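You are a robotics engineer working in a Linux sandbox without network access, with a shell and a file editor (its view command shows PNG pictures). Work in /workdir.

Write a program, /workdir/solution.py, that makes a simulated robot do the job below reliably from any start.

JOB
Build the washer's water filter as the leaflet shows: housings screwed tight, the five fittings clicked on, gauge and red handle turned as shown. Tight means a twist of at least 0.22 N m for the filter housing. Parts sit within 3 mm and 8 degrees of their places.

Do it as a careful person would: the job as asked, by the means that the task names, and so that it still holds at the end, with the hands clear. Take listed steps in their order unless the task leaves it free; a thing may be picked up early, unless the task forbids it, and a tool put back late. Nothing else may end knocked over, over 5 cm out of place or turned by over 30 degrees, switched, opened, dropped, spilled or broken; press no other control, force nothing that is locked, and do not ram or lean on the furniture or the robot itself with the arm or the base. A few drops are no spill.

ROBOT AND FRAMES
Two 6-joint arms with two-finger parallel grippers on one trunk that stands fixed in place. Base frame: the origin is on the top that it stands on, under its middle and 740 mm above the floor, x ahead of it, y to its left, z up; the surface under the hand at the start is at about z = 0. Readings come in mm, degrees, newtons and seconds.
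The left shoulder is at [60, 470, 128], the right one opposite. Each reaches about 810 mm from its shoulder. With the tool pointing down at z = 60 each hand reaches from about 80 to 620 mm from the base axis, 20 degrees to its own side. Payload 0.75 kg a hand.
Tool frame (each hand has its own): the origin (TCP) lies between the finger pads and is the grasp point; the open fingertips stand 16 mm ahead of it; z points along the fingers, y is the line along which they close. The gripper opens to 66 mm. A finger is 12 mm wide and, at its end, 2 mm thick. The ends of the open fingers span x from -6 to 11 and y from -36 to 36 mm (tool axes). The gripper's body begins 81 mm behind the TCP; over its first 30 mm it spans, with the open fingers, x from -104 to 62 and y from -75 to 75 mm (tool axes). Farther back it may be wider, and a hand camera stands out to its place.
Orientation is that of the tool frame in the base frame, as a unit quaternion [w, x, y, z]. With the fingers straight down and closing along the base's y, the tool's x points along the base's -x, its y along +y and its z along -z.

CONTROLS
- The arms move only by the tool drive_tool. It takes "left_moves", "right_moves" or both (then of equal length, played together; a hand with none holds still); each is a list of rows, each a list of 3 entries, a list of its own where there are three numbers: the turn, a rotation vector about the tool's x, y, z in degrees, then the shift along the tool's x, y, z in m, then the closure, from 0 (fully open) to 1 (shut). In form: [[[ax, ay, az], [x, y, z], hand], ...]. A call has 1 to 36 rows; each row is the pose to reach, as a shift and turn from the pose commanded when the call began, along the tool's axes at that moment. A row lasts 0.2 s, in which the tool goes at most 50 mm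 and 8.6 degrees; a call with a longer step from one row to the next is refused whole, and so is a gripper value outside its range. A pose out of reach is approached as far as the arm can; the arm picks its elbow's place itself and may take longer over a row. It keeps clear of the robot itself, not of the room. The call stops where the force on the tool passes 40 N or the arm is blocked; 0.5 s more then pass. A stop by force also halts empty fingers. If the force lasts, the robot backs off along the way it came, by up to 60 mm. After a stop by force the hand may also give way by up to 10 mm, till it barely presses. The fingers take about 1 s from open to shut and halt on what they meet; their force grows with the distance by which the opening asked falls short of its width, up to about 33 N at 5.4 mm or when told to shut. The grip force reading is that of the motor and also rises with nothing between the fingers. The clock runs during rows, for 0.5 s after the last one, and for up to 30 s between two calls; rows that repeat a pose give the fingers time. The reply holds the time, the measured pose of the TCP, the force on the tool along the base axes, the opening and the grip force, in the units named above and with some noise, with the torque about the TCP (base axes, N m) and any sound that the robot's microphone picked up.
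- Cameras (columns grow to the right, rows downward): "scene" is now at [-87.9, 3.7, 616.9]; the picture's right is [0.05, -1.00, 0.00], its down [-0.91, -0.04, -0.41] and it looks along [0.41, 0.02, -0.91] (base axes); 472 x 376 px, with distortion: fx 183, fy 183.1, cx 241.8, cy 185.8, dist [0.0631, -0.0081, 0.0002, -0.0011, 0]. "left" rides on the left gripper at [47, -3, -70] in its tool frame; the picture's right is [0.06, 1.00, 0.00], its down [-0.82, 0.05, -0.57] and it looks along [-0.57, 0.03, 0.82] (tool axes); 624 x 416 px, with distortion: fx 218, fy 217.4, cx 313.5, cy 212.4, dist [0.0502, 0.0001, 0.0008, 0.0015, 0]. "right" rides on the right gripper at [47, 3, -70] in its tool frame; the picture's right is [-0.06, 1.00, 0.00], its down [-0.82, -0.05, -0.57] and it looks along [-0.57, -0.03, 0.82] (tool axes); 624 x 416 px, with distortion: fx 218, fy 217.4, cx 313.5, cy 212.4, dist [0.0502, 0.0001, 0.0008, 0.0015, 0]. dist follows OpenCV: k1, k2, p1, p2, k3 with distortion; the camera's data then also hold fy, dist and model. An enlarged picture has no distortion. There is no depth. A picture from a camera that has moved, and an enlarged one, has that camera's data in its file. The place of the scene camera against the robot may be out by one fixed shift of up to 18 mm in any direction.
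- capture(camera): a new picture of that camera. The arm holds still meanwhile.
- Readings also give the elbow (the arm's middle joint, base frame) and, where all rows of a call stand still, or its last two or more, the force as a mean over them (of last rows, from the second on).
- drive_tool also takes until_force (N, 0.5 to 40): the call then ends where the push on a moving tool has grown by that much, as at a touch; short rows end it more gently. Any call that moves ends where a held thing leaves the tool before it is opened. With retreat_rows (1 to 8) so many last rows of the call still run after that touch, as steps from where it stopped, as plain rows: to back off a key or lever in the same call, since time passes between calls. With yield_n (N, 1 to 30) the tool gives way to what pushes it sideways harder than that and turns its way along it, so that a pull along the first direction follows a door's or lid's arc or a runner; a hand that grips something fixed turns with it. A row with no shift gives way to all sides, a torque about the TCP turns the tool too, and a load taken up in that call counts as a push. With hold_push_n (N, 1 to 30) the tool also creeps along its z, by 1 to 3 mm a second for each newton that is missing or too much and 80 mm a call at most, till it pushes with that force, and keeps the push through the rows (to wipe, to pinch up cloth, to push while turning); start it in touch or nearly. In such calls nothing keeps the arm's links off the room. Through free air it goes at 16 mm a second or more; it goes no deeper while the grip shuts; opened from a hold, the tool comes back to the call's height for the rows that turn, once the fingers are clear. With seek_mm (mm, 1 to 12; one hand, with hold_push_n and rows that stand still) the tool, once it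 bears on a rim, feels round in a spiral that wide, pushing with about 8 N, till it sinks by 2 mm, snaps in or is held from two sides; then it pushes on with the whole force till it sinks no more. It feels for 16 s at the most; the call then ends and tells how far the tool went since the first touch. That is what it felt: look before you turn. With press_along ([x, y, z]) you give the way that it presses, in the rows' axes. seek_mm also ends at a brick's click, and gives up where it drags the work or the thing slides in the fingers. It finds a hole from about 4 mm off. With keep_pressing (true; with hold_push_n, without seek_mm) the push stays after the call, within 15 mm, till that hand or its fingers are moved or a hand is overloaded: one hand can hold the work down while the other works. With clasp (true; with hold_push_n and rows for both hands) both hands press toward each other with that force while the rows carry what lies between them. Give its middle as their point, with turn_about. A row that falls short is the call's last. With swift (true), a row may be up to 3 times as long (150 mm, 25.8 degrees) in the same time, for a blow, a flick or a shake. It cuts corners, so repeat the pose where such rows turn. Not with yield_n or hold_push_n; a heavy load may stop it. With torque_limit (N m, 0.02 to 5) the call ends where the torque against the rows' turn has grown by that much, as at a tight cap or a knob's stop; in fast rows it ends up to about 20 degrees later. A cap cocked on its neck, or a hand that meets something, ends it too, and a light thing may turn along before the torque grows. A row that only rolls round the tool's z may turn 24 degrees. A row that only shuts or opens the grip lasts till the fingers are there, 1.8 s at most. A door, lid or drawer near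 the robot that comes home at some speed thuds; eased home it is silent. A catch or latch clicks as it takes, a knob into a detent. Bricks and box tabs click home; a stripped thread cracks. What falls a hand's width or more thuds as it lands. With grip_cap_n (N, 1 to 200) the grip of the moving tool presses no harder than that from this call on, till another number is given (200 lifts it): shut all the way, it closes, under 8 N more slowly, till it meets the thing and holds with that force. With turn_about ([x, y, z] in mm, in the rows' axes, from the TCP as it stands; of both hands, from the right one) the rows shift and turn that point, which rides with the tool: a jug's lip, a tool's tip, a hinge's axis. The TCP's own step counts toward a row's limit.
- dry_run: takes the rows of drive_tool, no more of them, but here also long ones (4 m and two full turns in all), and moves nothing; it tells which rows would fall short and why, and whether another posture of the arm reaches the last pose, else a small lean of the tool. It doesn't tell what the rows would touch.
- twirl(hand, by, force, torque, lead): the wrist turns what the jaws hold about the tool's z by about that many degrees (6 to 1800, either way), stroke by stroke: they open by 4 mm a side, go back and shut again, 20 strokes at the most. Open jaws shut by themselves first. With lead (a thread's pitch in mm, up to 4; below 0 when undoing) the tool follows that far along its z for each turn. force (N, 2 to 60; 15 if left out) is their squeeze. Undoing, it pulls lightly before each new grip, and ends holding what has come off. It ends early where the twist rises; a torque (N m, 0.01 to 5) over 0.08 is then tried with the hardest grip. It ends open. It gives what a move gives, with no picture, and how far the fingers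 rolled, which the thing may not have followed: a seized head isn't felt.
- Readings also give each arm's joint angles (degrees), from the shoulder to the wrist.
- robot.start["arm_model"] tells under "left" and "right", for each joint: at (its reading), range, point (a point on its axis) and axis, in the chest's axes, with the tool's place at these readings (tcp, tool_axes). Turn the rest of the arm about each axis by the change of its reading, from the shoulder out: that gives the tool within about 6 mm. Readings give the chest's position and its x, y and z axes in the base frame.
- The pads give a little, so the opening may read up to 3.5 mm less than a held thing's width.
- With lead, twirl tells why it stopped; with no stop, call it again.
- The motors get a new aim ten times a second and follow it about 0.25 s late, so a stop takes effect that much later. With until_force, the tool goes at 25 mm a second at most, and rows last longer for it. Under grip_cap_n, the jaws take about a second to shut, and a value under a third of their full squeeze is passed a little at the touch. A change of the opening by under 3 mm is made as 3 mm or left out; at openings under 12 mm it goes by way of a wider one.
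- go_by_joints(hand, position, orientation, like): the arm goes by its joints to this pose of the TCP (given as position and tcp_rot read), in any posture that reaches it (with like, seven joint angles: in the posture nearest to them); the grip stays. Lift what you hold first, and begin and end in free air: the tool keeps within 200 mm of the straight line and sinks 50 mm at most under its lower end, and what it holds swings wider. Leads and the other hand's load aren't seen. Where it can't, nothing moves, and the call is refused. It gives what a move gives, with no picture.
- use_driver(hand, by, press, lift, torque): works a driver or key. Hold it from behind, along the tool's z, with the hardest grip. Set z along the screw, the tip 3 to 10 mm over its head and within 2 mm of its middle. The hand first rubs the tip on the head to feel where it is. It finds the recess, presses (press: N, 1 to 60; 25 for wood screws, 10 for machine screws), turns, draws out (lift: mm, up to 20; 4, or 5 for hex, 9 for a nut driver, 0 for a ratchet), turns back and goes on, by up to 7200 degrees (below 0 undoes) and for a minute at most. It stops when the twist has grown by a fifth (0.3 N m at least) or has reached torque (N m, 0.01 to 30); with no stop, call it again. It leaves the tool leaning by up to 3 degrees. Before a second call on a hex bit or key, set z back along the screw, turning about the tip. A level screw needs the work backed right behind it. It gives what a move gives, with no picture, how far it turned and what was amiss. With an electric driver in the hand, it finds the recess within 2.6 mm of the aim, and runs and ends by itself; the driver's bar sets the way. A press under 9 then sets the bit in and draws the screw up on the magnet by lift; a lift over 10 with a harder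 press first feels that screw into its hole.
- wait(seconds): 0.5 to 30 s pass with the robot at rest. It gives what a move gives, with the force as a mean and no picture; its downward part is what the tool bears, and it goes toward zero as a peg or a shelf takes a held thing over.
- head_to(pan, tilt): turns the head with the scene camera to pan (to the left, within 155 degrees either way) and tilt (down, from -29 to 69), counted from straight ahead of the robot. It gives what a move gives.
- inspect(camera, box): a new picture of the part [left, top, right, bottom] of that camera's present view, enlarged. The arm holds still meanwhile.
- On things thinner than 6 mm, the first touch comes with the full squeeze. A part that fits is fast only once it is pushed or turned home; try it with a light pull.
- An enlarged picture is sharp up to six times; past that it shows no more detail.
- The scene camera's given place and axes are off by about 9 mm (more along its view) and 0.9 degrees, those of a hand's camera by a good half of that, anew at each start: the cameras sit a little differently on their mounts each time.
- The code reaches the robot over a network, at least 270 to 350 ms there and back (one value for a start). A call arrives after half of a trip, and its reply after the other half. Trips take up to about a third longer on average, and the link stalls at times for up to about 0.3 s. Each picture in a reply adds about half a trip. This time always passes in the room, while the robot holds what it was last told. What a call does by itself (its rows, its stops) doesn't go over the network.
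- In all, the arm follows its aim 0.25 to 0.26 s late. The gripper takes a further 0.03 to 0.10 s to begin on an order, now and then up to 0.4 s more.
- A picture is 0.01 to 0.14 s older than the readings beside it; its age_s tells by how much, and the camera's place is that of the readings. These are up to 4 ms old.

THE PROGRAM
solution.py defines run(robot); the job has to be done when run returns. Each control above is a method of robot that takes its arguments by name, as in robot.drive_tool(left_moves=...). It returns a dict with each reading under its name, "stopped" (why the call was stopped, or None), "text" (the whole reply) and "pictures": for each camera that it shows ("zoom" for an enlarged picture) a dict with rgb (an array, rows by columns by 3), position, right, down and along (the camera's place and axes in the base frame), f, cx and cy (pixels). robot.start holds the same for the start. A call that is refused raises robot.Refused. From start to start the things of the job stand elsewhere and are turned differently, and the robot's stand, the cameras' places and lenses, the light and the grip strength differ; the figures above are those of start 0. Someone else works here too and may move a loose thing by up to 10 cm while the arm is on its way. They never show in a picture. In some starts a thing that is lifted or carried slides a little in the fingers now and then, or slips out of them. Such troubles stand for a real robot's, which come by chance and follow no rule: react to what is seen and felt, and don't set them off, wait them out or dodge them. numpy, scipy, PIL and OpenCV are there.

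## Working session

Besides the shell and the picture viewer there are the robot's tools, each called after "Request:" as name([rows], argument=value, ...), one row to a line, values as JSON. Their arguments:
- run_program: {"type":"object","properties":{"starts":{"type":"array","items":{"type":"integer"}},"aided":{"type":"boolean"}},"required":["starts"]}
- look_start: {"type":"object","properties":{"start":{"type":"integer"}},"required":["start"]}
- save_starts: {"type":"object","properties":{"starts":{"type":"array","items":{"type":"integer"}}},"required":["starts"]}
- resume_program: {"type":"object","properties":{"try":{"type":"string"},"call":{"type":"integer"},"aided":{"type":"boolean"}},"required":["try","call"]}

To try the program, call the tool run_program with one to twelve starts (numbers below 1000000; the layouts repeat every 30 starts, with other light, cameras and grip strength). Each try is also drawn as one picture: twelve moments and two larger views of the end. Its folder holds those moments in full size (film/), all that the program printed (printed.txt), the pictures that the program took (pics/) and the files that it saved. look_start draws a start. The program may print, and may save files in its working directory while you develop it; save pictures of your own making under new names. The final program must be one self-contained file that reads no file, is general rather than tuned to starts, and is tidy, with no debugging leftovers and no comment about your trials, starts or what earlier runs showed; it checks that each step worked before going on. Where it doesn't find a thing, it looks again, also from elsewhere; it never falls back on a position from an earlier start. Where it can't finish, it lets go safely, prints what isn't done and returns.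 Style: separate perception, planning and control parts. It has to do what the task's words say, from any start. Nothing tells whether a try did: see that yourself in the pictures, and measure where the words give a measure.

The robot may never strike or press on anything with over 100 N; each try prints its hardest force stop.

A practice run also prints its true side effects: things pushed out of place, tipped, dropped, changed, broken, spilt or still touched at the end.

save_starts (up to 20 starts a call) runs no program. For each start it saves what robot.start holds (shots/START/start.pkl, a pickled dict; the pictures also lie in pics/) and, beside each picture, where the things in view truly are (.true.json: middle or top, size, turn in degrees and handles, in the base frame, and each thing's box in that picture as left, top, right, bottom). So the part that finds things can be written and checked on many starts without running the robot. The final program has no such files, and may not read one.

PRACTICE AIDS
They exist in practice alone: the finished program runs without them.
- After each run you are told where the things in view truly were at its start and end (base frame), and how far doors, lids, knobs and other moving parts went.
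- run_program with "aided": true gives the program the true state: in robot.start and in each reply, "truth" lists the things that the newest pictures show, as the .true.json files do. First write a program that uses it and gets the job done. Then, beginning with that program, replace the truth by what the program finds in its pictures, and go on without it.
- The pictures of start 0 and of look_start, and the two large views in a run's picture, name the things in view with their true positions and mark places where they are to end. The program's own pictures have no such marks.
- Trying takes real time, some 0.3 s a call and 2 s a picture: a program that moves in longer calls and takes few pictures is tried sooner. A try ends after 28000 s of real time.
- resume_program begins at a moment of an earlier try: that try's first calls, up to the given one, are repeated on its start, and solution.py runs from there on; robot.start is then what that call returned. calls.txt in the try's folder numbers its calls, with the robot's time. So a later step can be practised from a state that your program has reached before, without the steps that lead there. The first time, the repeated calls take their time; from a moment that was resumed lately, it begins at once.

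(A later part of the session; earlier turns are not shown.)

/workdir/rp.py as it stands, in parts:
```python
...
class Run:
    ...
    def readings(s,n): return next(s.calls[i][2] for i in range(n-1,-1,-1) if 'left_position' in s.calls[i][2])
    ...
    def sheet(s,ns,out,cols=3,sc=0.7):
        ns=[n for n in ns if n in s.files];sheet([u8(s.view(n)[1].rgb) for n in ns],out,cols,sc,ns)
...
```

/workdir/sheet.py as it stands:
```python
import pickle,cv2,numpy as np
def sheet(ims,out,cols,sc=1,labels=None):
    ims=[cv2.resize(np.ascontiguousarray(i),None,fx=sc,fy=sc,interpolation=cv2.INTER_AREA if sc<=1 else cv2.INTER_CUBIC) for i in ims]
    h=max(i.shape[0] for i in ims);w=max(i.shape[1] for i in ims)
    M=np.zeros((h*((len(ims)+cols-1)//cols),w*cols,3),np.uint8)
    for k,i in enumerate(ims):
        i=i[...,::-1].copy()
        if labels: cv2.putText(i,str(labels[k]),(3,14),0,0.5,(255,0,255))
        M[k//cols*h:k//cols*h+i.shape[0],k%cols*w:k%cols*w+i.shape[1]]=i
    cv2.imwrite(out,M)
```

```bash
cd /workdir && cat src/m_eyes.py x/devlog.py x/devrun.py rp.py; cat lg; cat dev.py
```

```text
# ======================================================================================
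# Perception: keeping the world and the calibration up to date with the three cameras
# ======================================================================================

SEARCH_ORDER = (SEDIMENT, CARBON, RESIN, HOUSING, COLLAR, GAUGE, HANDLE, OUTLET, INLET, CAP)


def convincing(kind, find):
    large = find.area > 0.12 * kind.radius * max(kind.radius, kind.height)
    return large and find.share > 0.33 and find.score > (0.5 if askew(find.pose) else 0.4)


class Eyes:
    def __init__(self, link, world, hands):
        self.link, self.world, self.hands, self.calibration = link, world, hands, world.calibration
        self.balance = {name: white_balance(View(picture)) for name, picture in link.robot.start["pictures"].items()}

    def view(self, name, box=None):
        reply = self.link.call("capture", camera=name) if box is None else self.link.call("inspect", camera=name, box=box)
        return View(next(iter(reply["pictures"].values())), self.balance[name])

    def camera(self, name, view):
        return self.calibration.camera(name, view.stated)

    def robot(self, name):
        """The robot's bodies that a camera may see."""
        bodies = []
        for hand in self.hands.values():
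            if hand.name == name:
                bodies.append((gripper_solids(hand.reading("width"))[:4], hand.pose()))
            else:
                bodies += arm_bodies(hand.arm, hand.joints(), hand.reading("width"))
        return bodies

    def scan(self, name, view, things, doubt=1.0):
        scan = Scan(view, self.camera(name, view), things, self.world.fixtures() + self.robot(name), doubt)
        if self.world.table is not None:
            scan.keep_within(self.world.table)
        return scan

    # ---------------------------------------------------------------- the head camera

    def table_view(self):
        """The whole table from above, joined from enlarged pictures."""
        views = [self.view("scene")]
        whole = views[0]
        for x, y in itertools.product((90, 420), (-435, -145, 145, 435)):
            corners = list(itertools.product((x - 200, x + 200), (y - 180, y + 180), (0, 60)))
            pixels = np.clip(whole.project(apply(inverse(whole.stated), corners)), 0, [whole.width, whole.height])
            views.append(self.view("scene", [*pixels.min(0).tolist(), *pixels.max(0).tolist()]))
        return overhead(views)

    def find_manifold(self, name, view, doubt):
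        scan = self.scan(name, view, [], doubt)
        finds = [find for find in scan.search(MANIFOLD, lambda spot: 0.0, 3) if find.score > 0.4]
        DEV.note("  manifold search", [(round(f.area), round(f.score, 2)) for f in finds])  #D
        if finds:
            spot = scan.ground(scan.pixel(apply(finds[0].pose, UP * PLATE_TOP)), PLATE_TOP)
            self.calibration.place_manifold(pose(spot, finds[0].pose[:3, :3]))
        return bool(finds)

    def find_furniture(self, view, doubt):
        """Find the leaflet's board and the table's edges."""
        self.world.leaflet = self.world.table = None
        scan = self.scan("scene", view, self.world.things(), doubt)
        self.world.table = scan.table_edges()
        for find in scan.search(LEAFLET, lambda spot: 0.0, 2)[:1]:
            R = rot_z(heading(find.pose[:, 0]))
            foot = LEAFLET.solids[0].corners[0] * [0, 1, 1]
            self.world.leaflet = pose(scan.ground(scan.pixel(apply(find.pose, foot)), foot[2]) - R @ (foot + [0, 6, 0]), R)

    def find_parts(self, name, view, doubt=1.0, leaning=False):
        """Look for the loose parts whose places aren't known."""
        scan = self.scan(name, view, self.world.things(), doubt)
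        for kind in SEARCH_ORDER:
            for part in self.world.loose(kind):
                finds = [] if part.pose is not None else scan.search(kind, self.world.floor, leaning=leaning)
                finds = [find for find in finds if convincing(kind, find)]
                if finds:
                    part.pose = self.with_dial(kind, scan, finds[0].pose)
                    scan.explain([(kind.solids, part.pose)])
                    DEV.found(part, finds[0])  #D

    def survey(self, view, doubt=1.0):
        """Find all loose parts afresh; those that are hidden now keep the places where they were seen."""
        before = [(part.kind, part.pose) for part in self.world.loose() if part.pose is not None]
        for part in self.world.loose():
            part.pose = None
        self.find_parts("scene", view, doubt)
        eye, bodies = self.camera("scene", view)[:3, 3], self.world.things() + self.robot("scene") + self.world.stand
        for kind, T in before:
            lost = [part for part in self.world.loose(kind) if part.pose is None]
            towards = kind.middle(T) - eye
            if lost and cast(bodies, eye, unit(towards)[None])[0][0] < np.linalg.norm(towards) - kind.radius - kind.height:
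                lost[0].pose = T

    # ---------------------------------------------------------------- the hand cameras

    def sight_fingers(self, name, view):
        """Learn how a hand's camera is mounted from the outline of the open fingers."""
        predict = self.calibration.tool_in(name)
        guess, doubt = self.calibration.expect(predict)
        solids = finger_solids(self.hands[name].reading("width"))
        fits = [fit_body(view, solids, nudged(guess, [0, 0, z, 0, 0, 0]), doubt, reach=30) for z in (-6, 0, 6)]
        fit = max(fits, key=lambda fit: fit.score)
        DEV.note("  fingers", name, round(fit.score, 2), difference(fit.pose, guess))  #D
        if fit.score > 0.4:
            self.calibration.update(predict, fit, spread(0.3, 0.1))
        return fit.score > 0.4

    def sight_manifold(self, name, view, load=(), without=None):
        """Refine the calibration by a view of the manifold. Gives its pose as this view shows it, or None."""
        predict = self.calibration.manifold_in(name, view.stated)
        for attempt in range(3):
            guess, doubt = self.calibration.expect(predict)
            wobble, back = carried(self.calibration.WOBBLE, guess), inverse(self.camera(name, view))
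            others = [(solids, back @ T) for solids, T in self.world.things(without)[1:] + self.robot(name) + list(load)]
            pixels = 3 * math.sqrt(np.trace(doubt[:3, :3]) + 4 * np.trace(doubt[3:, 3:])) * view.f[0] / abs(inverse(guess)[2, 3])
            fit = fit_body(view, MANIFOLD.solids, guess, 4 * (doubt + wobble), others, float(np.clip(pixels, 6, 40)))
            DEV.note("    manifold", name, round(fit.score, 2), fit.edges, "px", round(pixels), difference(fit.pose, guess))  #D
            if fit.score > 0.5 and fit.edges > 30:
                self.calibration.update(predict, fit, wobble)
                return inverse(back) @ fit.pose
            if attempt == 0:
                self.calibration.loosen((8, 8, 3))
            elif attempt == 1 and not self.find_manifold(name, view, 3.0):
                return None

    def with_dial(self, kind, scan, T):
        """A standing gauge's pose turned as its dial shows; any other pose as it is."""
        yaw = dial_yaw(scan.view, inverse(scan.camera) @ T) if kind is GAUGE and posture_of(T) == UPRIGHT else None
        return T @ pose(R=rot_z(yaw or 0.0))

    def sight_part(self, name, part, closely=False):
        """Refine a resting part's pose, or find where it has gone; gives whether it is about where it was."""
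        kind, before = part.kind, part.pose
        scan = self.scan(name, self.view(name), self.world.things(without=part))
        guesses = [before]
        if not closely and kind in (HOUSING, CAP):
            guesses.append(before @ pose(UP * kind.height, rotation([0, 180, 0])))
        finds = [scan.refine(kind, T if closely else scan.match(kind, T, 14).pose, 2.5 if closely else 4.0) for T in guesses]
        find = finds[-1] if finds[-1].merit() > 1.1 * finds[0].merit() else finds[0]
        DEV.note("    part", [(round(f.area), round(float(f.share), 2), round(f.score, 2)) for f in finds], difference(find.pose, before), DEV.error(kind, find.pose))  #D
        if find.share < 0.15 or find.score < 0.4 or find.share + find.score < 0.85:
            others = [other for leaning in (False, True) for other in scan.search(kind, self.world.floor, leaning=leaning)
                      if np.linalg.norm(kind.middle(other.pose) - kind.middle(before)) < 150 and convincing(kind, other)]
            find = max(others + [find], key=lambda find: find.merit() * (0.85 if askew(find.pose) else 1.0))
            DEV.note("    searched", round(find.area), round(float(find.share), 2), round(find.score, 2), difference(find.pose, before), DEV.error(kind, find.pose))  #D
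        if find.share < 0.15 or find.score < 0.3 or find.share + find.score < 0.7:
            part.pose, part.lost_at = None, kind.middle(before)
            raise Trouble(f"the {kind.name} is not where it was")
        part.pose = self.with_dial(kind, scan, find.pose)
        change = difference(part.pose, before)
        return np.linalg.norm(change[:3]) < 12 and np.linalg.norm(change[3:]) < 12

    def sight_held(self, name, view, kind, held):
        """Refine a held part's pose in the tool's frame, allowing that it has slid in the fingers."""
        mount, back = self.calibration.mount(name), inverse(self.camera(name, view))
        others = [(solids, back @ T) for solids, T in self.world.things() + self.robot(name)]
        pad = pose(PAD)
        about = inverse(pad) @ held

        def fitted(slide, shift, turn, reach):
            guess = inverse(mount) @ nudged(pad, slide) @ about
            return fit_body(view, kind.solids, guess, carried(spread(shift, turn), about), others, reach)

        fit = fitted(np.zeros(6), (1.2, 0.4, 1.2), (2.0, 1.0, 0.7) if kind is COLLAR else (0.3, 0.5, 0.5), 7)
        for turn in (0, -12, 12) if fit.score < 0.6 else (0,):
            wide = fitted(np.array([0, 0, 0, 0, turn, 0]), (5, 0.5, 5), (2 if kind is COLLAR else 0.3, 8, 1), 24)
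            fit = wide if wide.score > fit.score + 0.12 and wide.edges > 1.15 * fit.edges else fit
        DEV.note("    held", round(fit.score, 2), fit.edges, difference(mount @ fit.pose, held), "g", (mount @ fit.pose)[:3, 3])  #D
        if fit.score < 0.3:
            return held
        yaw = dial_yaw(view, fit.pose) if kind is GAUGE and held[2, 2] < -0.7 else None
        return mount @ fit.pose @ pose(R=rot_z(yaw or 0.0))

    def sight_seated(self, name, part):
        """The mounted part's pose against its seat, or None if it doesn't show there."""
        view, kind = self.view(name), part.kind
        M = self.sight_manifold(name, view)
        if M is None:
            return None
        back = inverse(self.camera(name, view))
        others = [(solids, back @ T) for solids, T in self.world.things(part, M) + self.robot(name)]
        prior = spread((0.5, 0.5, 3), (3, 3, 5) if kind is COLLAR else (0.7, 0.7, 5))
        fits = [fit_body(view, kind.solids, back @ shifted(M @ part.seat, UP * rise), prior, others, 7)
                for rise in np.arange(0, min(kind.entry - kind.home, 24) + 1, 4)]
        fit = max(fits, key=lambda fit: fit.score)
        yaw = dial_yaw(view, fit.pose) if kind is GAUGE else None
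        offset = difference(fit.pose @ pose(R=rot_z(yaw or 0.0)), back @ M @ part.seat)
        DEV.note("    seated", round(fit.score, 2), fit.edges, offset, DEV.seated(part))  #D
        return offset if fit.score > 0.4 else None
import pickle, time, traceback
np.set_printoptions(suppress=True, precision=2, linewidth=220)
class Dev:
    def __init__(s): s.out=None;s.calls=[];s.truth=[];s.b=None;s.n=0;s.snaps={};s.real={};s.t=time.time();s.cpu=time.process_time();s.said=set()
    def attach(s,b): s.b=b;s.out=open('log.txt','w');s.truth=list(b.link.robot.start.get('truth') or []);s.all={};s.mani=None;s.keep(s.truth)
    def keep(s,truth):
        for t in truth:
            if t['name']=='filter manifold': s.mani=t
    def note(s,*a):
        if s.out: print('%4d'%s.n,*a,file=s.out,flush=True)
        if s.b and isinstance(a[0],str) and a[0].startswith(('==',' move')): s.snap()
    def snap(s,a_save=False):
        b=s.b;C=b.calibration
        s.snaps[s.n]=dict(state=C.state.copy(),cov=C.covariance.copy(),parts=[(p.pose,p.seat,{k:v for k,v in vars(p).items() if k!='kind'}) for p in b.world.parts],table=b.world.table,leaflet=b.world.leaflet,hands={h:(H.command.copy(),H.opening) for h,H in b.hands.items()},readings={k:v for k,v in b.link.readings.items() if k not in('pictures','truth')},balance=b.eyes.balance,nominal=C.nominal)
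        if a_save: s.save()
    def save(s): pickle.dump((s.calls,s.snaps),open('log.pkl','wb'))
    def record(s,c,k,r):
        s.n+=1;now=time.time();cpu=time.process_time();s.real[c]=s.real.get(c,0)+now-s.t-(cpu-s.cpu);s.real['cpu']=s.real.get('cpu',0)+cpu-s.cpu;s.t,s.cpu=now,cpu
        if r.get('truth') and r.get('pictures') and s.snaps: s.moved(r['truth'])
        if r.get('truth') and r.get('pictures'): s.truth=r['truth'];s.keep(s.truth)
        s.calls.append((c,{a:b for a,b in k.items() if 'moves' not in a},{a:b for a,b in r.items() if a not in('pictures','text')},s.b.calibration.state.copy() if s.b and r.get('pictures') else None))
        if r.get('stopped') or r.get('heard'): s.note('   !!',c,r.get('stopped'),r.get('heard'))
        if 'fell short' in r['text'] or 'falls short' in r['text']: s.note('   !! SHORT',r['text'][-300:])
    def moved(s,truth):
        W=s.b.world;M=W.manifold()
        known=[(p.kind,p.kind.middle(p.pose if p.seat is None else M@p.seat)) for p in W.parts if p.pose is not None or p.seat is not None]+[(MANIFOLD,M[:3,3])]
        if s.b.hold: known.append((s.b.hold.part.kind,s.b.hold.part.kind.middle(s.b.hold.pose())))
        for t in truth:
            d=min([np.linalg.norm((m-t['centre'])[:2]) for k,m in known if k.name.split()[0] in t['name'] and k.name.split()[-1] in t['name']]+[999])
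            key=(t['name'],*(np.array(t['centre'])//8))
            if d>22 and 'leaflet' not in t['name'] and key not in s.said: s.said.add(key);s.note('   MOVED',t['name'],t['centre'],'tilt',t['tilt'],'by',round(d))
    def named(s,kind): return [t for t in s.truth if kind.name.split()[0] in t['name'] and kind.name.split()[-1] in t['name']]
    def error(s,kind,T):
        m=kind.middle(T);c=s.named(kind)
        if not c: return ''
        t=min(c,key=lambda t:np.linalg.norm(m-t['centre']));return 'err %s tilt %s/%d'%((m-t['centre']).round(1),t['tilt'],angle_between(T[:3,2],UP))
    def found(s,part,f):
        if not s.snaps or part.lost_at is not None or askew(part.pose) or f.score<0.5: s.note('    found',part.kind.name,posture_of(part.pose),part.kind.middle(part.pose).round(),round(f.area),round(float(f.share),2),round(f.score,2),s.error(part.kind,part.pose))
    def seated(s,part):
        c=s.named(part.kind)
        if not c or not s.mani: return ''
        M=inverse(pose((*s.mani['centre'][:2],0),rot_z(s.mani['yaw'])));t=min(c,key=lambda t:np.linalg.norm(apply(M,t['centre'])[:2]-part.seat[:2,3]))
        return 'TRUE xy %s z %s yaw %d tilt %d mani %s %s'%((apply(M,t['centre'])[:2]-part.seat[:2,3]).round(1),t['foot_top_z'],wrap(t['yaw']-s.mani['yaw']),t['tilt'],s.mani['centre'][:2],s.mani['yaw'])
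    def status(s,H,tag): s.note(tag,'F',H.reading('wrist_force'),'Tz',H.reading('wrist_torque')[2],'w',H.reading('width'),H.reading('gripper_force'))
DEV=Dev()


def run(robot):
    t0=time.time()
    try: u=Builder(robot).build();DEV.note('END undone',[k.name for k,_ in u]);print('undone',[k.name for k,_ in u])
    except Exception: DEV.note(traceback.format_exc());print(traceback.format_exc()[-700:])
    finally: DEV.note('real s',round(time.time()-t0),{k:round(v) for k,v in DEV.real.items()},time.ctime(t0));DEV.save()
# replay helper: R=Run('017_start0'); R.view(n) -> (name, View, calibration, readings)
from dev import *
import os,re
from PIL import Image
START=pickle.load(open('/workdir/shots/0/start.pkl','rb'))
class Run:
    def __init__(s,name):
        s.d='/workdir/runs/'+name;s.calls,s.snaps=pickle.load(open(s.d+'/log.pkl','rb'))
        fs=sorted((int(f.split('_')[0]),f) for f in os.listdir(s.d+'/pics') if f.endswith('.png') and not f.startswith('000'))
        ns=[i+1 for i,c in enumerate(s.calls) if c[3] is not None]
        s.files=dict(zip(ns,[f for _,f in fs[-len(ns):]]));s.first=s.snaps[min(s.snaps)]
    def snap(s,n): return s.snaps[max([k for k in s.snaps if k<=n] or [min(s.snaps)])]
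    def cal(s,n):
        C=Calibration(START);C.nominal=s.first['nominal'];C.state=s.calls[n-1][3].copy();C.covariance=s.snap(n)['cov'].copy();return C
    def readings(s,n): return next(s.calls[i][2] for i in range(n-1,-1,-1) if 'left_position' in s.calls[i][2])
    def view(s,n):
        f=s.d+'/pics/'+s.files[n];p=json.load(open(f[:-3]+'json'));p['rgb']=np.array(Image.open(f).convert('RGB'))
        name=s.calls[n-1][1]['camera'];return name,View(p,s.first['balance'][name])
    def eyes(s,n):
        C=s.cal(n);W=World(C);S=s.snap(n);W.leaflet=S['leaflet'];W.table=S.get('table')
        for p,(a,b,*_) in zip(W.parts,S['parts']): p.pose,p.seat=a,b
        class L: readings=s.readings(n)
        L.robot=type('R',(),dict(start=START))
        E=Eyes(L,W,{h:Hand(L,C,h) for h in HANDS});E.balance=s.first['balance']
        E.view=lambda name,box=None: s.view(n)[1]
        return E
    def truth(s,n): return {t['name']:t for t in s.calls[n-1][2].get('truth',[])}
    def sheet(s,ns,out,cols=3,sc=0.7):
        ns=[n for n in ns if n in s.files];sheet([u8(s.view(n)[1].rgb) for n in ns],out,cols,sc,ns)
DEV.note=lambda *a: print(*a)
#!/bin/bash
# lg RUN from to [extra grep -v pattern]
awk -v a=$2 -v b=$3 '$1>=a && $1<=b' /workdir/runs/$1/log.txt | grep -v -E "settle${4:+|$4}" | cut -c1-${W:-160}
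import contextlib, functools, itertools, math, pickle, glob, json, time, sys
from dataclasses import dataclass, field, replace
import numpy as np, cv2
from scipy.spatial import ConvexHull
from scipy.spatial.transform import Rotation
from scipy.spatial.distance import cdist
from scipy.optimize import least_squares
from sheet import sheet
np.set_printoptions(suppress=True,precision=2,linewidth=200)
PIXEL_ORIGIN=0.5
exec(open("/workdir/x/devlog.py").read())
for f in sorted(glob.glob('/workdir/src/[a-y]_*.py')): exec(compile(open(f).read(),f,'exec'))
def draw(view,solids,T,others=(),im=None,sc=1,col=None):
    im=cv2.resize(u8(view.rgb),None,fx=sc,fy=sc,interpolation=cv2.INTER_CUBIC) if im is None else im
    o=Outline(view,solids,T,others)
    if len(o):
        off,l=o.search(2.0)
        for p,a,b in zip(o.pixels,off,l):
            cv2.circle(im,tuple(int(v) for v in np.round((p+0.5)*sc-0.5)),0 if sc<2 else 1,col or ((0,255,0) if b>0.5 and abs(a)<1.2 else (255,0,255)),-1)
    return im
def tread(r,h):
    q=r[h+'_tcp_rot'];return pose(r[h+'_position'],Rotation.from_quat([q[1],q[2],q[3],q[0]]).as_matrix())
KIND={'filter manifold':MANIFOLD,'sealing collar':COLLAR,'filter housing':HOUSING,'valve handle':HANDLE,'bleed cap':CAP,'pressure gauge':GAUGE,'inlet coupling':INLET,'outlet coupling':OUTLET,
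 'sediment cartridge':SEDIMENT,'carbon cartridge':CARBON,'resin cartridge':RESIN,'filter leaflet':LEAFLET}
def u8(a): return np.clip(a,0,255).astype(np.uint8)
def truth_pose(t):
    c=np.array(t['centre'],float);n=t['name']
    if t['tilt']<45: return pose([c[0],c[1],t['foot_top_z'][0]],rot_z(t['yaw']))
    if n=='valve handle': R=rot_z(t['yaw'])@np.array([[1,0,0],[0,0,-1],[0,1,0]]);return pose(c-15*R[:,2],R)
    R=rot_z(t['yaw']+(180 if n=='filter housing' else 0))@rot_y(90);c[2]=27 if n=='filter housing' else 12.5
    return pose(c-t['size'][2]/2*R[:,2],R)
S16=[1,2,3,4,5,8,10,11,12,16,18,19]
def load16(n): return pickle.load(open(f'/workdir/runs/016_start{n}/data.pkl','rb'))
```

```bash
cd /workdir && ./lg 018_start1 600 935 "turned [0-9]|push" | head -120
```

```text
 619     manifold left 0.93 167 px 5 [-0.09 -0.5  -0.04  0.06 -0.01 -0.15]
 619     seated 0.81 76 [-0.68  0.68  0.37 -1.19 -1.84 -0.  ] TRUE xy [-1.4 -0.2] z [34.0, 128.0] yaw 101 tilt 3 mani [214.0, -20.0] -96.0
 619 == carbon cartridge (0.0, 28.0) attempt 0
 619  move carbon cartridge right lean 0 cost 2.9 -> None
 624     part [(1755, 0.81, 0.91)] [-3.45  0.58  0.82  0.07  0.38  0.23] err [-4.7  0.4 -0.4] tilt 0/0
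 627     part [(1996, 0.81, 0.82)] [0.15 0.34 0.17 0.14 0.06 0.35] err [-4.5  0.6 -0.2] tilt 0/0
 633   gripped F [3.4, 5.8, 9.8] Tz 0.0 w 34.0 33.4
 635     held 0.83 196 [ 0.28 -0.22 -0.74 -0.02  0.05 -0.01] g [ 2.52 -0.59 80.63]
 637     manifold right 0.94 69 px 3 [ 0.06  0.45 -0.67  0.04 -0.01 -0.03]
 637     held 0.75 149 [-0.06 -0.04 -0.1  -0.04  0.07 -0.  ] g [ 2.58 -0.57 80.73]
 637     miss [-1.07  0.67 31.31 -0.23  0.12 -0.12]
 639     manifold right 0.95 70 px 2 [ 0.38  0.36 -0.58  0.07 -0.01 -0.04]
 639     held 0.73 144 [-0.02 -0.01 -0.14 -0.02  0.04 -0.  ] g [ 2.6  -0.55 80.87]
 639     miss [ 1.08 -0.03 17.5  -0.24 -0.06 -0.04]
 641     manifold right 0.94 62 px 2 [-0.14  0.03 -0.32  0.02  0.04 -0.13]
 641     held 0.74 142 [-0.03 -0.01 -0.08 -0.03  0.03 -0.  ] g [ 2.63 -0.54 80.95]
 641     miss [ 1.47  0.29 19.5  -0.28 -0.17  0.08]
 643     manifold right 0.94 63 px 1 [-0.11  0.32 -0.31  0.05  0.01 -0.09]
 643     held 0.72 140 [-0.01  0.02  0.03  0.02 -0.    0.  ] g [ 2.61 -0.51 80.92]
 643     miss [ 1.03  0.39 19.33 -0.12 -0.09  0.06]
 673     manifold right 0.83 104 px 5 [ 1.11  0.01 -0.1   0.03 -0.04  0.02]
 673     seated 0.82 88 [-0.37 -0.86  6.44  1.84 -0.87 -0.  ] TRUE xy [ 1.7 -0.6] z [40.0, 134.0] yaw -100 tilt 3 mani [214.0, -21.0] -97.0
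 692    !! drive_tool stopped in row 2 (right hand): the force on the tool passed its limit at 40 N (the readings are from after the stop); the commanded pose i
 696     manifold right 0.89 99 px 5 [-0.05 -0.3  -0.38  0.03 -0.01 -0.15]
 696     seated 0.85 80 [-0.41 -0.94  0.09  1.1  -0.92 -0.  ] TRUE xy [ 0.7 -0.7] z [34.0, 127.0] yaw -100 tilt 2 mani [214.0, -21.0] -97.0
 696 == resin cartridge (88.0, 28.0) attempt 0
 696  move resin cartridge right lean 0 cost 2.6 -> None
 698     part [(1825, 0.81, 0.89)] [-3.69  2.54  1.84  0.39  0.48  0.02] err [-4.5  0.2  0.1] tilt 0/0
 701     part [(2064, 0.77, 0.73)] [ 0.01  0.33 -0.22  0.08 -0.09  0.22] err [-4.6  0.5 -0.2] tilt 0/0
 704   gripped F [0.9, 1.0, 4.4] Tz -0.1 w 34.0 33.1
 706     held 0.77 196 [-0.07 -0.26 -0.09  0.14  0.04 -0.01] g [ 1.57 -0.21 78.91]
 708     manifold right 0.95 46 px 2 [ 0.45  0.63 -0.29  0.02 -0.08  0.05]
 708     held 0.68 170 [-0.62 -0.13 -0.15 -0.08  0.42 -0.  ] g [ 2.21 -0.17 79.05]
 708     miss [-0.12  0.51 17.94 -0.04  0.42 -0.05]
 710     manifold right 0.97 42 px 2 [ 0.43  0.51 -0.27 -0.01 -0.03 -0.12]
 710     held 0.73 186 [-0.02  0.04  0.16  0.03 -0.02  0.  ] g [ 2.22 -0.12 78.89]
 710     miss [-1.3  -0.62  3.55 -0.21  0.36  0.46]
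 732     manifold right 0.83 70 px 5 [-0.21  0.08  0.05  0.04  0.09  0.12]
 732     seated 0.7 77 [-0.63  0.01 -0.03 -0.21 -0.79 -0.  ] TRUE xy [ 0.2 -0. ] z [34.0, 127.0] yaw -8 tilt 1 mani [214.0, -21.0] -97.0
 732 == housing (-88.0, 28.0) attempt 0
 732  move housing left lean -65 cost 8.5 -> 0
 736     part [(3449, 0.6, 0.72), (2835, 0.49, 0.42)] [ 0.87  0.8   0.94 -0.22  0.06 -0.  ] err [-4.1  0.5  1.8] tilt 90/89
 739     part [(3194, 0.62, 0.81)] [-0.1  -0.19  0.25  0.04  0.08  0.  ] err [-4.1  0.7  1.6] tilt 90/90
 743   gripped F [1.9, 1.1, 6.8] Tz -0.13 w 52.1 33.2
 745     held 0.79 159 [-0.51 -0.33 -2.24 -0.07  0.25  0.08] g [-70.71   1.12  40.45]
 745   put down at [390.  60.   0.] 0
 749     held 0.69 139 [-0.25  0.17 -0.05  0.16  0.14  0.03] g [-70.84   1.32  40.26]
 753     lowered 0.5 [ 0.12 -0.16  2.  ] F [1.1, 1.9, 5.1] Tz -0.23 w 52.1 32.7
 754     lowered -1.5 [ 0.23 -0.46  2.01] F [-0.9, 2.6, 7.2] Tz -0.11 w 52.1 32.8
 758     part [(1653, 0.39, 0.64), (988, 0.22, 0.38)] [-0.34  1.36  0.93  0.13 -0.01 -0.  ] err [-3.3  1.4  0.9] tilt 0/0
 758  move housing left lean 0 cost 3.8 -> None
 761     part [(3164, 0.71, 0.83), (1659, 0.36, 0.52)] [ 0.01 -1.24 -0.02  0.01 -0.24 -0.14] err [-4.1  0.4  0.9] tilt 0/0
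 764     part [(3499, 0.72, 0.82)] [-0.11  0.22  0.39 -0.05  0.03 -0.04] err [-4.1  0.7  1.3] tilt 0/0
 767   gripped F [2.1, -4.4, 8.8] Tz 0.03 w 52.1 33.0
 769     held 0.82 174 [ 0.78  0.26  0.29  0.03 -0.04  0.01] g [ 0.87  0.47 83.94]
 771     manifold left 0.93 63 px 2 [-0.38 -0.36 -0.32 -0.03  0.01  0.08]
 771     held 0.68 144 [ 0.02 -0.03  0.   -0.01  0.02 -0.  ] g [ 0.84  0.45 83.94]
 771     miss [-0.96 -1.59  5.98  0.06  0.35 -0.29]
 778     manifold left 0.98 43 px 2 [ 0.01  0.47  0.2  -0.02 -0.15  0.07]
 778     held 0.57 120 [ 0.14 -0.11 -0.01 -0.08 -0.1  -0.  ] g [ 0.68  0.38 83.94]
 778     miss [-2.36 -0.16  4.57  0.13  0.27 -0.39]
 791     manifold left 0.83 44 px 5 [-0.35 -0.09 -0.05 -0.05 -0.08  0.12]
 791     seated 0.63 119 [-0.15 -0.36  8.17  0.34 -0.13 -0.  ] TRUE xy [-0.5  0.9] z [51.0, 143.0] yaw 132 tilt 0 mani [213.0, -21.0] -96.0
 794     manifold left 0.93 41 px 4 [ 0.49  0.94  0.29  0.36 -0.17 -0.08]
 812     manifold left 0.99 51 px 5 [-0.13  0.61  0.29  0.34 -0.11 -0.02]
 831     manifold left 0.95 43 px 5 [ 0.33 -0.02  0.27  0.29 -0.16  0.  ]
 849     manifold left 0.97 43 px 5 [ 0.17  0.59  0.29  0.25 -0.12  0.08]
 877     manifold left 0.92 55 px 5 [-0.17 -0.19  0.13  0.11 -0.1   0.2 ]
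 877     seated 0.62 121 [ 0.05 -0.34  0.69  0.13  0.18  0.  ] TRUE xy [-0.5  0.9] z [43.0, 135.0] yaw 111 tilt 0 mani [213.0, -21.0] -96.0
 877 == housing (0.0, 28.0) attempt 0
 877  move housing left lean 45 cost 8.6 -> 0
 879     part [(3651, 0.66, 0.69), (3380, 0.62, 0.46)] [ 0.68  0.26 -0.79  0.2  -0.22 -0.  ] err [-4.1  0.6  0.5] tilt 90/90
 882     part [(3894, 0.65, 0.79)] [ 0.29  0.16 -0.02  0.13  0.01  0.  ] err [-4.1  0.9  0.6] tilt 90/90
 885   gripped F [1.1, 1.4, 6.4] Tz -0.12 w 52.5 32.8
 887     held 0.71 195 [ 1.01 -0.37 -0.15 -0.38 -0.42 -0.24] g [58.57  0.45 63.71]
 887   put down at [360. -90.   0.] 0
 891     held 0.42 113 [ 0.12  0.08  0.1  -0.01 -0.05 -0.02] g [58.57  0.55 63.57]
 893     lowered 0.5 [-2.84 -0.31  1.87] F [-0.5, 1.6, 5.0] Tz -0.12 w 52.5 33.3
 894     lowered -1.5 [-2.64 -0.71  1.86] F [-1.0, 1.9, 6.5] Tz -0.17 w 52.5 32.9
 898     part [(2757, 0.58, 0.8), (2294, 0.48, 0.31)] [-2.49  1.59  1.28 -0.33  0.45 -0.  ] err [-3.9  0.9  1.3] tilt 0/0
 898  move housing right lean 0 cost 3.7 -> None
 903     part [(3444, 0.77, 0.83), (1994, 0.43, 0.46)] [-0.16 -0.05 -1.87 -0.04 -0.26  0.47] err [-4.2  0.8 -0.6] tilt 0/0
 906     part [(3809, 0.77, 0.79)] [-0.03  0.41  0.56  0.21 -0.05 -0.09] err [-4.3  1.1 -0. ] tilt 0/0
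 912   gripped F [0.7, 0.1, 7.4] Tz 0.0 w 52.8 32.9
 914     held 0.77 158 [ 0.73  0.35  0.28  0.28 -0.19 -0.  ] g [ 1.82 -0.17 86.83]
 916     manifold right 0.99 29 px 2 [ 0.45  0.04 -0.76 -0.02 -0.08 -0.06]
 916     manifold right 0.99 28 px 29 [ 0.36  0.07 -0.68 -0.03 -0.04 -0.1 ]
 916   manifold search []
 916 TROUBLE the manifold is not where it was
 916   put down at [360. -60.   0.] 0
 919     held 0.81 167 [-0.11 -0.36  0.06 -0.22  0.1  -0.  ] g [ 2.14 -0.35 86.77]
 921     lowered 0.5 [-1.15  0.07  0.34] F [1.9, 3.0, 3.9] Tz 0.01 w 52.8 33.5
 922     lowered -1.5 [-1.05  0.27  0.14] F [5.0, 5.6, 12.4] Tz 0.01 w 52.8 32.6
 923     lowered -3.5 [-0.95  0.27  0.13] F [5.4, 6.1, 16.3] Tz 0.07 w 52.8 33.3
 927     part [(3396, 0.77, 0.83), (1973, 0.43, 0.46)] [-0.59 -0.39 -0.66 -0.24  0.1   0.  ] err [-4.3  0.3 -0.7] tilt 0/0
```

```bash
cd /workdir && ./lg 018_start4 850 900 "turned [0-9]|push" | head -60
```

```text
 851     part [(3203, 0.74, 0.71), (1740, 0.39, 0.44)] [ 1.59 -0.36 -1.61  0.25  0.11 -0.29] err [ 3.2  1.7 -1.3] tilt 0/0
 854     part [(3430, 0.72, 0.77)] [-0.26  0.22  0.69  0.02  0.   -0.02] err [ 2.9  2.  -0.6] tilt 0/0
 858   gripped F [-5.7, -7.3, 2.1] Tz -0.01 w 52.2 28.4
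 860     held 0.83 171 [ 0.58  0.6   0.72  0.18 -0.08 -0.01] g [ 0.66 -0.78 83.88]
 862     manifold right 0.92 40 px 2 [ 0.74  0.99 -0.05  0.06 -0.08 -0.06]
 862     held 0.62 125 [-0.07  0.39 -0.02  0.27  0.03  0.  ] g [ 0.36 -0.53 83.9 ]
 862     miss [ 1.14 -0.35  7.81  0.84 -0.05  0.21]
 868     manifold right 1.0 19 px 2 [-0.22  0.03 -0.47  0.02  0.13 -0.04]
 868     manifold right 1.0 19 px 37 [-0.23  0.04 -0.44  0.03  0.14 -0.04]
 868   manifold search []
 868 TROUBLE the manifold is not where it was
 870   put down at [300. -60.   0.] 0
 873     held 0.77 159 [ 0.14 -0.11  0.08 -0.04 -0.08 -0.  ] g [ 0.39 -0.7  83.82]
 875     lowered 0.5 [-0.91 -0.45  1.16] F [0.7, 0.6, 3.6] Tz 0.0 w 52.2 28.6
 876     lowered -1.5 [-0.92 -0.45  0.15] F [2.1, 3.5, 10.7] Tz -0.04 w 52.2 28.9
 877     lowered -3.5 [-1.02 -0.44  0.06] F [5.1, 6.5, 16.1] Tz -0.08 w 52.2 29.4
 881     part [(3207, 0.74, 0.74), (1759, 0.39, 0.46)] [-0.59 -0.8  -1.14  0.1   0.24  0.  ] err [ 2.4  1.8 -1.1] tilt 0/0
 892     manifold scene 0.83 171 px 40 [-0.58 -0.58 -0.74 -0.03  0.02  0.07]
 892 == housing (88.0, 28.0) attempt 1
 892  move housing right lean 0 cost 3.6 -> None
 895     part [(3249, 0.74, 0.74), (1776, 0.39, 0.45)] [-1.2  -0.45 -0.46 -0.01  0.41 -0.01] err [ 2.5  1.8 -1. ] tilt 0/0
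 898     part [(3464, 0.73, 0.76)] [-0.27  0.12  0.5   0.01  0.12 -0.01] err [ 2.4  1.9 -0.5] tilt 0/0
```

```bash
cd /workdir && awk '$1>=635 && $1<=696' runs/018_start1/log.txt | cut -c1-170; python3 - <<'E'
from rp import *
R=Run('018_start1')
for n in (636,638,640,642,644,646): 
    r=R.readings(n);print(n,r['right_position'],r['right_joint angles'],r['right_wrist_force'])
R.sheet([637,639,643,673],'v/a.png',2,1.0)
E
```

```text
 635     held 0.83 196 [ 0.28 -0.22 -0.74 -0.02  0.05 -0.01] g [ 2.52 -0.59 80.63]
 637     manifold right 0.94 69 px 3 [ 0.06  0.45 -0.67  0.04 -0.01 -0.03]
 637     held 0.75 149 [-0.06 -0.04 -0.1  -0.04  0.07 -0.  ] g [ 2.58 -0.57 80.73]
 637     miss [-1.07  0.67 31.31 -0.23  0.12 -0.12]
 639     manifold right 0.95 70 px 2 [ 0.38  0.36 -0.58  0.07 -0.01 -0.04]
 639     held 0.73 144 [-0.02 -0.01 -0.14 -0.02  0.04 -0.  ] g [ 2.6  -0.55 80.87]
 639     miss [ 1.08 -0.03 17.5  -0.24 -0.06 -0.04]
 641     manifold right 0.94 62 px 2 [-0.14  0.03 -0.32  0.02  0.04 -0.13]
 641     held 0.74 142 [-0.03 -0.01 -0.08 -0.03  0.03 -0.  ] g [ 2.63 -0.54 80.95]
 641     miss [ 1.47  0.29 19.5  -0.28 -0.17  0.08]
 643     manifold right 0.94 63 px 1 [-0.11  0.32 -0.31  0.05  0.01 -0.09]
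 643     held 0.72 140 [-0.01  0.02  0.03  0.02 -0.    0.  ] g [ 2.61 -0.51 80.92]
 643     miss [ 1.03  0.39 19.33 -0.12 -0.09  0.06]
 645       settle [ 1.2   0.29 12.22] [-0.03  0.02  2.3   0.37 -2.26 -0.06]
 646       settle [1.29 0.31 8.93] [ 0.18 -0.08  1.84 -0.11 -1.78 -0.08]
 647       settle [0.32 1.7  5.5 ] [-0.18 -0.13  1.27  0.35 -0.91 -0.32]
 648       settle [-1.18 -0.39  1.64] [-0.12  0.01  0.3   0.01 -0.55 -0.08]
 649       settle [ 0.11 -0.28 -0.47] [ 0.03 -0.03 -0.05 -0.02 -0.01  0.01]
 650     push 0.0 height 67.4 off [ 0.21 -0.47] F [-0.1, 1.8, 3.0] Tz 0.0 w 34.0 31.8
 651     push 0.0 height 63.3 off [ 0.21 -0.56] F [2.1, 5.2, 4.3] Tz 0.0 w 34.0 32.9
 652     push 0.0 height 59.6 off [ 0.31 -0.66] F [2.0, 6.7, 4.8] Tz 0.01 w 34.0 32.2
 653     push 0.0 height 58.0 off [ 0.11 -0.76] F [-0.3, 0.8, 3.7] Tz -0.01 w 34.0 32.4
 654     push 0.0 height 55.5 off [ 0.11 -1.05] F [1.4, 5.6, 3.8] Tz 0.0 w 34.0 33.2
 655     push 0.0 height 53.5 off [ 0.21 -0.85] F [1.4, 5.3, 5.3] Tz 0.0 w 34.0 33.3
 656     push 0.0 height 51.8 off [ 0.5  -0.94] F [0.1, 2.9, 3.8] Tz -0.02 w 34.0 33.2
 657     push 0.0 height 50.6 off [ 0.31 -0.64] F [1.5, 3.2, 10.2] Tz 0.01 w 34.0 33.6
 658     push 0.0 height 50.0 off [ 0.31 -0.64] F [2.4, 9.2, 12.2] Tz -0.05 w 34.0 32.7
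 659     push 4.0 height 46.3 off [ 0.4  -0.93] F [5.0, 10.2, 11.3] Tz -0.03 w 34.0 33.0
 660     push 4.0 height 44.5 off [ 0.4  -0.93] F [2.4, 9.0, 12.4] Tz -0.04 w 34.0 33.2
 661     push 4.0 height 43.3 off [ 0.3  -1.03] F [3.4, 8.6, 15.0] Tz -0.01 w 34.0 32.9
 662     push 4.0 height 42.6 off [ 0.3  -1.23] F [4.3, 8.3, 13.7] Tz -0.01 w 34.0 33.2
 663     push 8.0 height 41.8 off [ 0.3  -1.13] F [4.6, 8.6, 14.2] Tz -0.01 w 34.0 33.4
 664     push 12.0 height 37.4 off [-0.2  -2.32] F [3.6, 7.6, 16.3] Tz 0.01 w 34.0 33.3
 665     push 12.0 height 35.1 off [-0.5  -3.21] F [3.4, 5.5, 17.8] Tz 0.01 w 34.0 33.2
 666     push 12.0 height 34.8 off [-0.5  -3.21] F [2.1, 6.4, 19.4] Tz 0.0 w 34.0 33.3
 667     push 16.0 height 34.6 off [-0.6  -3.11] F [4.7, 11.8, 23.7] Tz -0.03 w 34.0 33.2
 668     push 20.0 height 34.6 off [-0.61 -3.21] F [2.7, 5.4, 21.9] Tz -0.01 w 34.0 32.5
 669     push 24.0 height 33.3 off [-0.51 -3.41] F [4.9, 14.0, 27.4] Tz -0.07 w 34.0 33.1
 673     manifold right 0.83 104 px 5 [ 1.11  0.01 -0.1   0.03 -0.04  0.02]
 673     seated 0.82 88 [-0.37 -0.86  6.44  1.84 -0.87 -0.  ] TRUE xy [ 1.7 -0.6] z [40.0, 134.0] yaw -100 tilt 3 mani [214.0, -21.0] -97.0
 676       settle [-0.15  1.4  13.64] [-0.11 -0.29  3.08  0.08 -2.93 -0.27]
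 677       settle [2.13 0.13 9.51] [ 0.24  0.16  1.57 -0.02 -1.39  0.23]
 678       settle [-0.35  1.03  6.33] [-0.03 -0.    1.21 -0.14 -1.06 -0.19]
 679       settle [-0.83  0.43  1.92] [-0.16  0.09  0.23  0.12 -0.2  -0.19]
 680       settle [-1.04 -0.66  3.05] [-0.08  0.2   0.26 -0.02 -0.53  0.23]
 681     push 0.0 height 46.4 off [-0.34 -0.36] F [0.8, 2.4, 6.0] Tz 0.03 w 22.1 0.0
 682     push 0.0 height 43.1 off [-0.53  0.04] F [0.9, 3.8, 5.8] Tz 0.02 w 22.1 0.1
 683     push 0.0 height 41.8 off [-0.62  1.14] F [3.1, 10.2, 12.7] Tz 0.06 w 22.1 0.1
 684     push 0.0 height 41.2 off [-0.72  2.14] F [3.7, 11.5, 13.6] Tz 0.03 w 22.1 0.7
 685     push 4.0 height 36.9 off [-1.01  1.35] F [4.4, 12.0, 14.9] Tz -0.03 w 22.1 0.0
 686     push 4.0 height 35.4 off [-1.01  1.55] F [3.2, 6.4, 11.7] Tz 0.06 w 22.1 0.9
 687     push 4.0 height 35.4 off [-1.01  1.55] F [0.8, 1.0, 9.5] Tz -0.01 w 22.1 1.0
 688     push 8.0 height 35.4 off [-1.1   1.45] F [4.4, 10.6, 18.9] Tz -0.05 w 22.1 0.3
 689     push 12.0 height 35.4 off [-1.1   1.35] F [4.3, 12.2, 22.3] Tz -0.01 w 22.1 0.5
 690     push 16.0 height 35.4 off [-1.2   1.25] F [4.3, 11.3, 25.9] Tz 0.0 w 22.1 0.6
 691     push 20.0 height 35.4 off [-1.2   1.25] F [5.3, 13.1, 29.8] Tz -0.02 w 22.1 0.0
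 692    !! drive_tool stopped in row 2 (right hand): the force on the tool passed its limit at 40 N (the readings are from after the stop); the commanded pose is now the 
 692     push 24.0 height 35.4 off [-1.1   1.25] F [2.5, 8.2, 5.6] Tz -0.03 w 22.1 0.1
 696     manifold right 0.89 99 px 5 [-0.05 -0.3  -0.38  0.03 -0.01 -0.15]
 696     seated 0.85 80 [-0.41 -0.94  0.09  1.1  -0.92 -0.  ] TRUE xy [ 0.7 -0.7] z [34.0, 127.0] yaw -100 tilt 2 mani [214.0, -21.0] -97.0
 696 == resin cartridge (88.0, 28.0) attempt 0
 696  move resin cartridge right lean 0 cost 2.6 -> None
636 [239.3, -15.6, 183.3] [68.5, 25.8, 0.0, 62.2, -0.2, 90.7, 1.1] [7.8, 18.4, 4.1]
638 [241.2, -16.4, 169.7] [68.4, 25.6, 0.0, 65.0, -0.5, 87.9, 0.9] [3.8, 10.9, 3.6]
640 [241.2, -15.8, 172.0] [68.5, 25.6, 0.0, 64.6, -0.5, 88.2, 0.9] [6.6, 16.4, 4.0]
642 [241.1, -15.9, 171.8] [68.5, 25.5, 0.0, 64.8, -0.5, 88.1, 0.9] [7.0, 16.4, 3.4]
644 [241.2, -15.5, 174.4] [68.5, 25.5, 0.0, 64.4, -0.5, 88.2, 0.9] [6.3, 15.0, 4.7]
646 [241.6, -16.3, 161.4] [68.3, 25.5, 0.0, 66.7, -0.2, 86.1, 1.0] [0.3, 3.1, 5.4]
```

View /workdir/v/a.png

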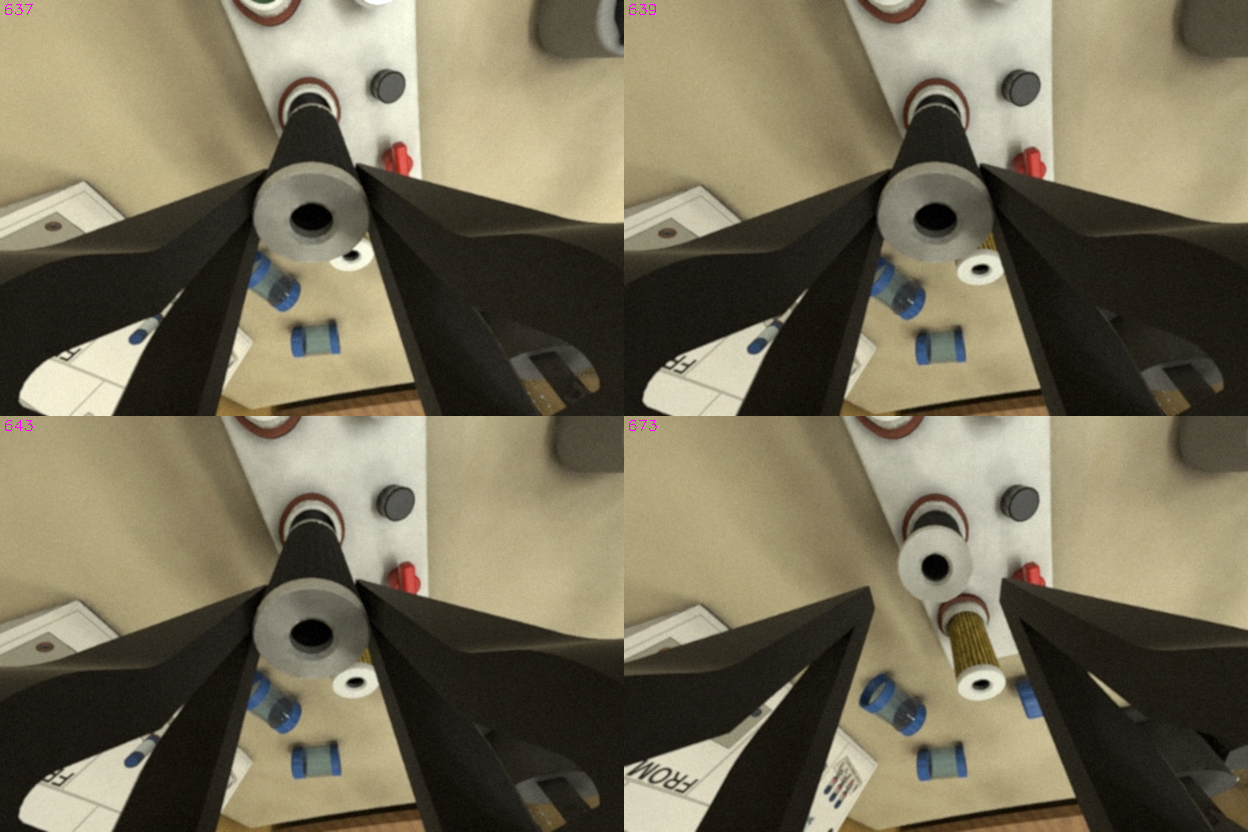

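```bash
cd /workdir && sed -n 636,650p runs/018_start1/calls.txt | cut -c1-330; ls runs/018_start1
```

```text
636 1053.3 s drive_tool
637 1053.6 s capture
638 1055.5 s drive_tool
639 1055.8 s capture
640 1057.5 s drive_tool
641 1057.8 s capture
642 1059.5 s drive_tool
643 1059.8 s capture
644 1061.5 s drive_tool
645 1063.4 s drive_tool
646 1065.2 s drive_tool
647 1067.1 s drive_tool
648 1068.9 s drive_tool
649 1070.7 s drive_tool
650 1072.0 s drive_tool
calls.txt
film
film.png
log.pkl
log.txt
pics
printed.txt
solution.py
```

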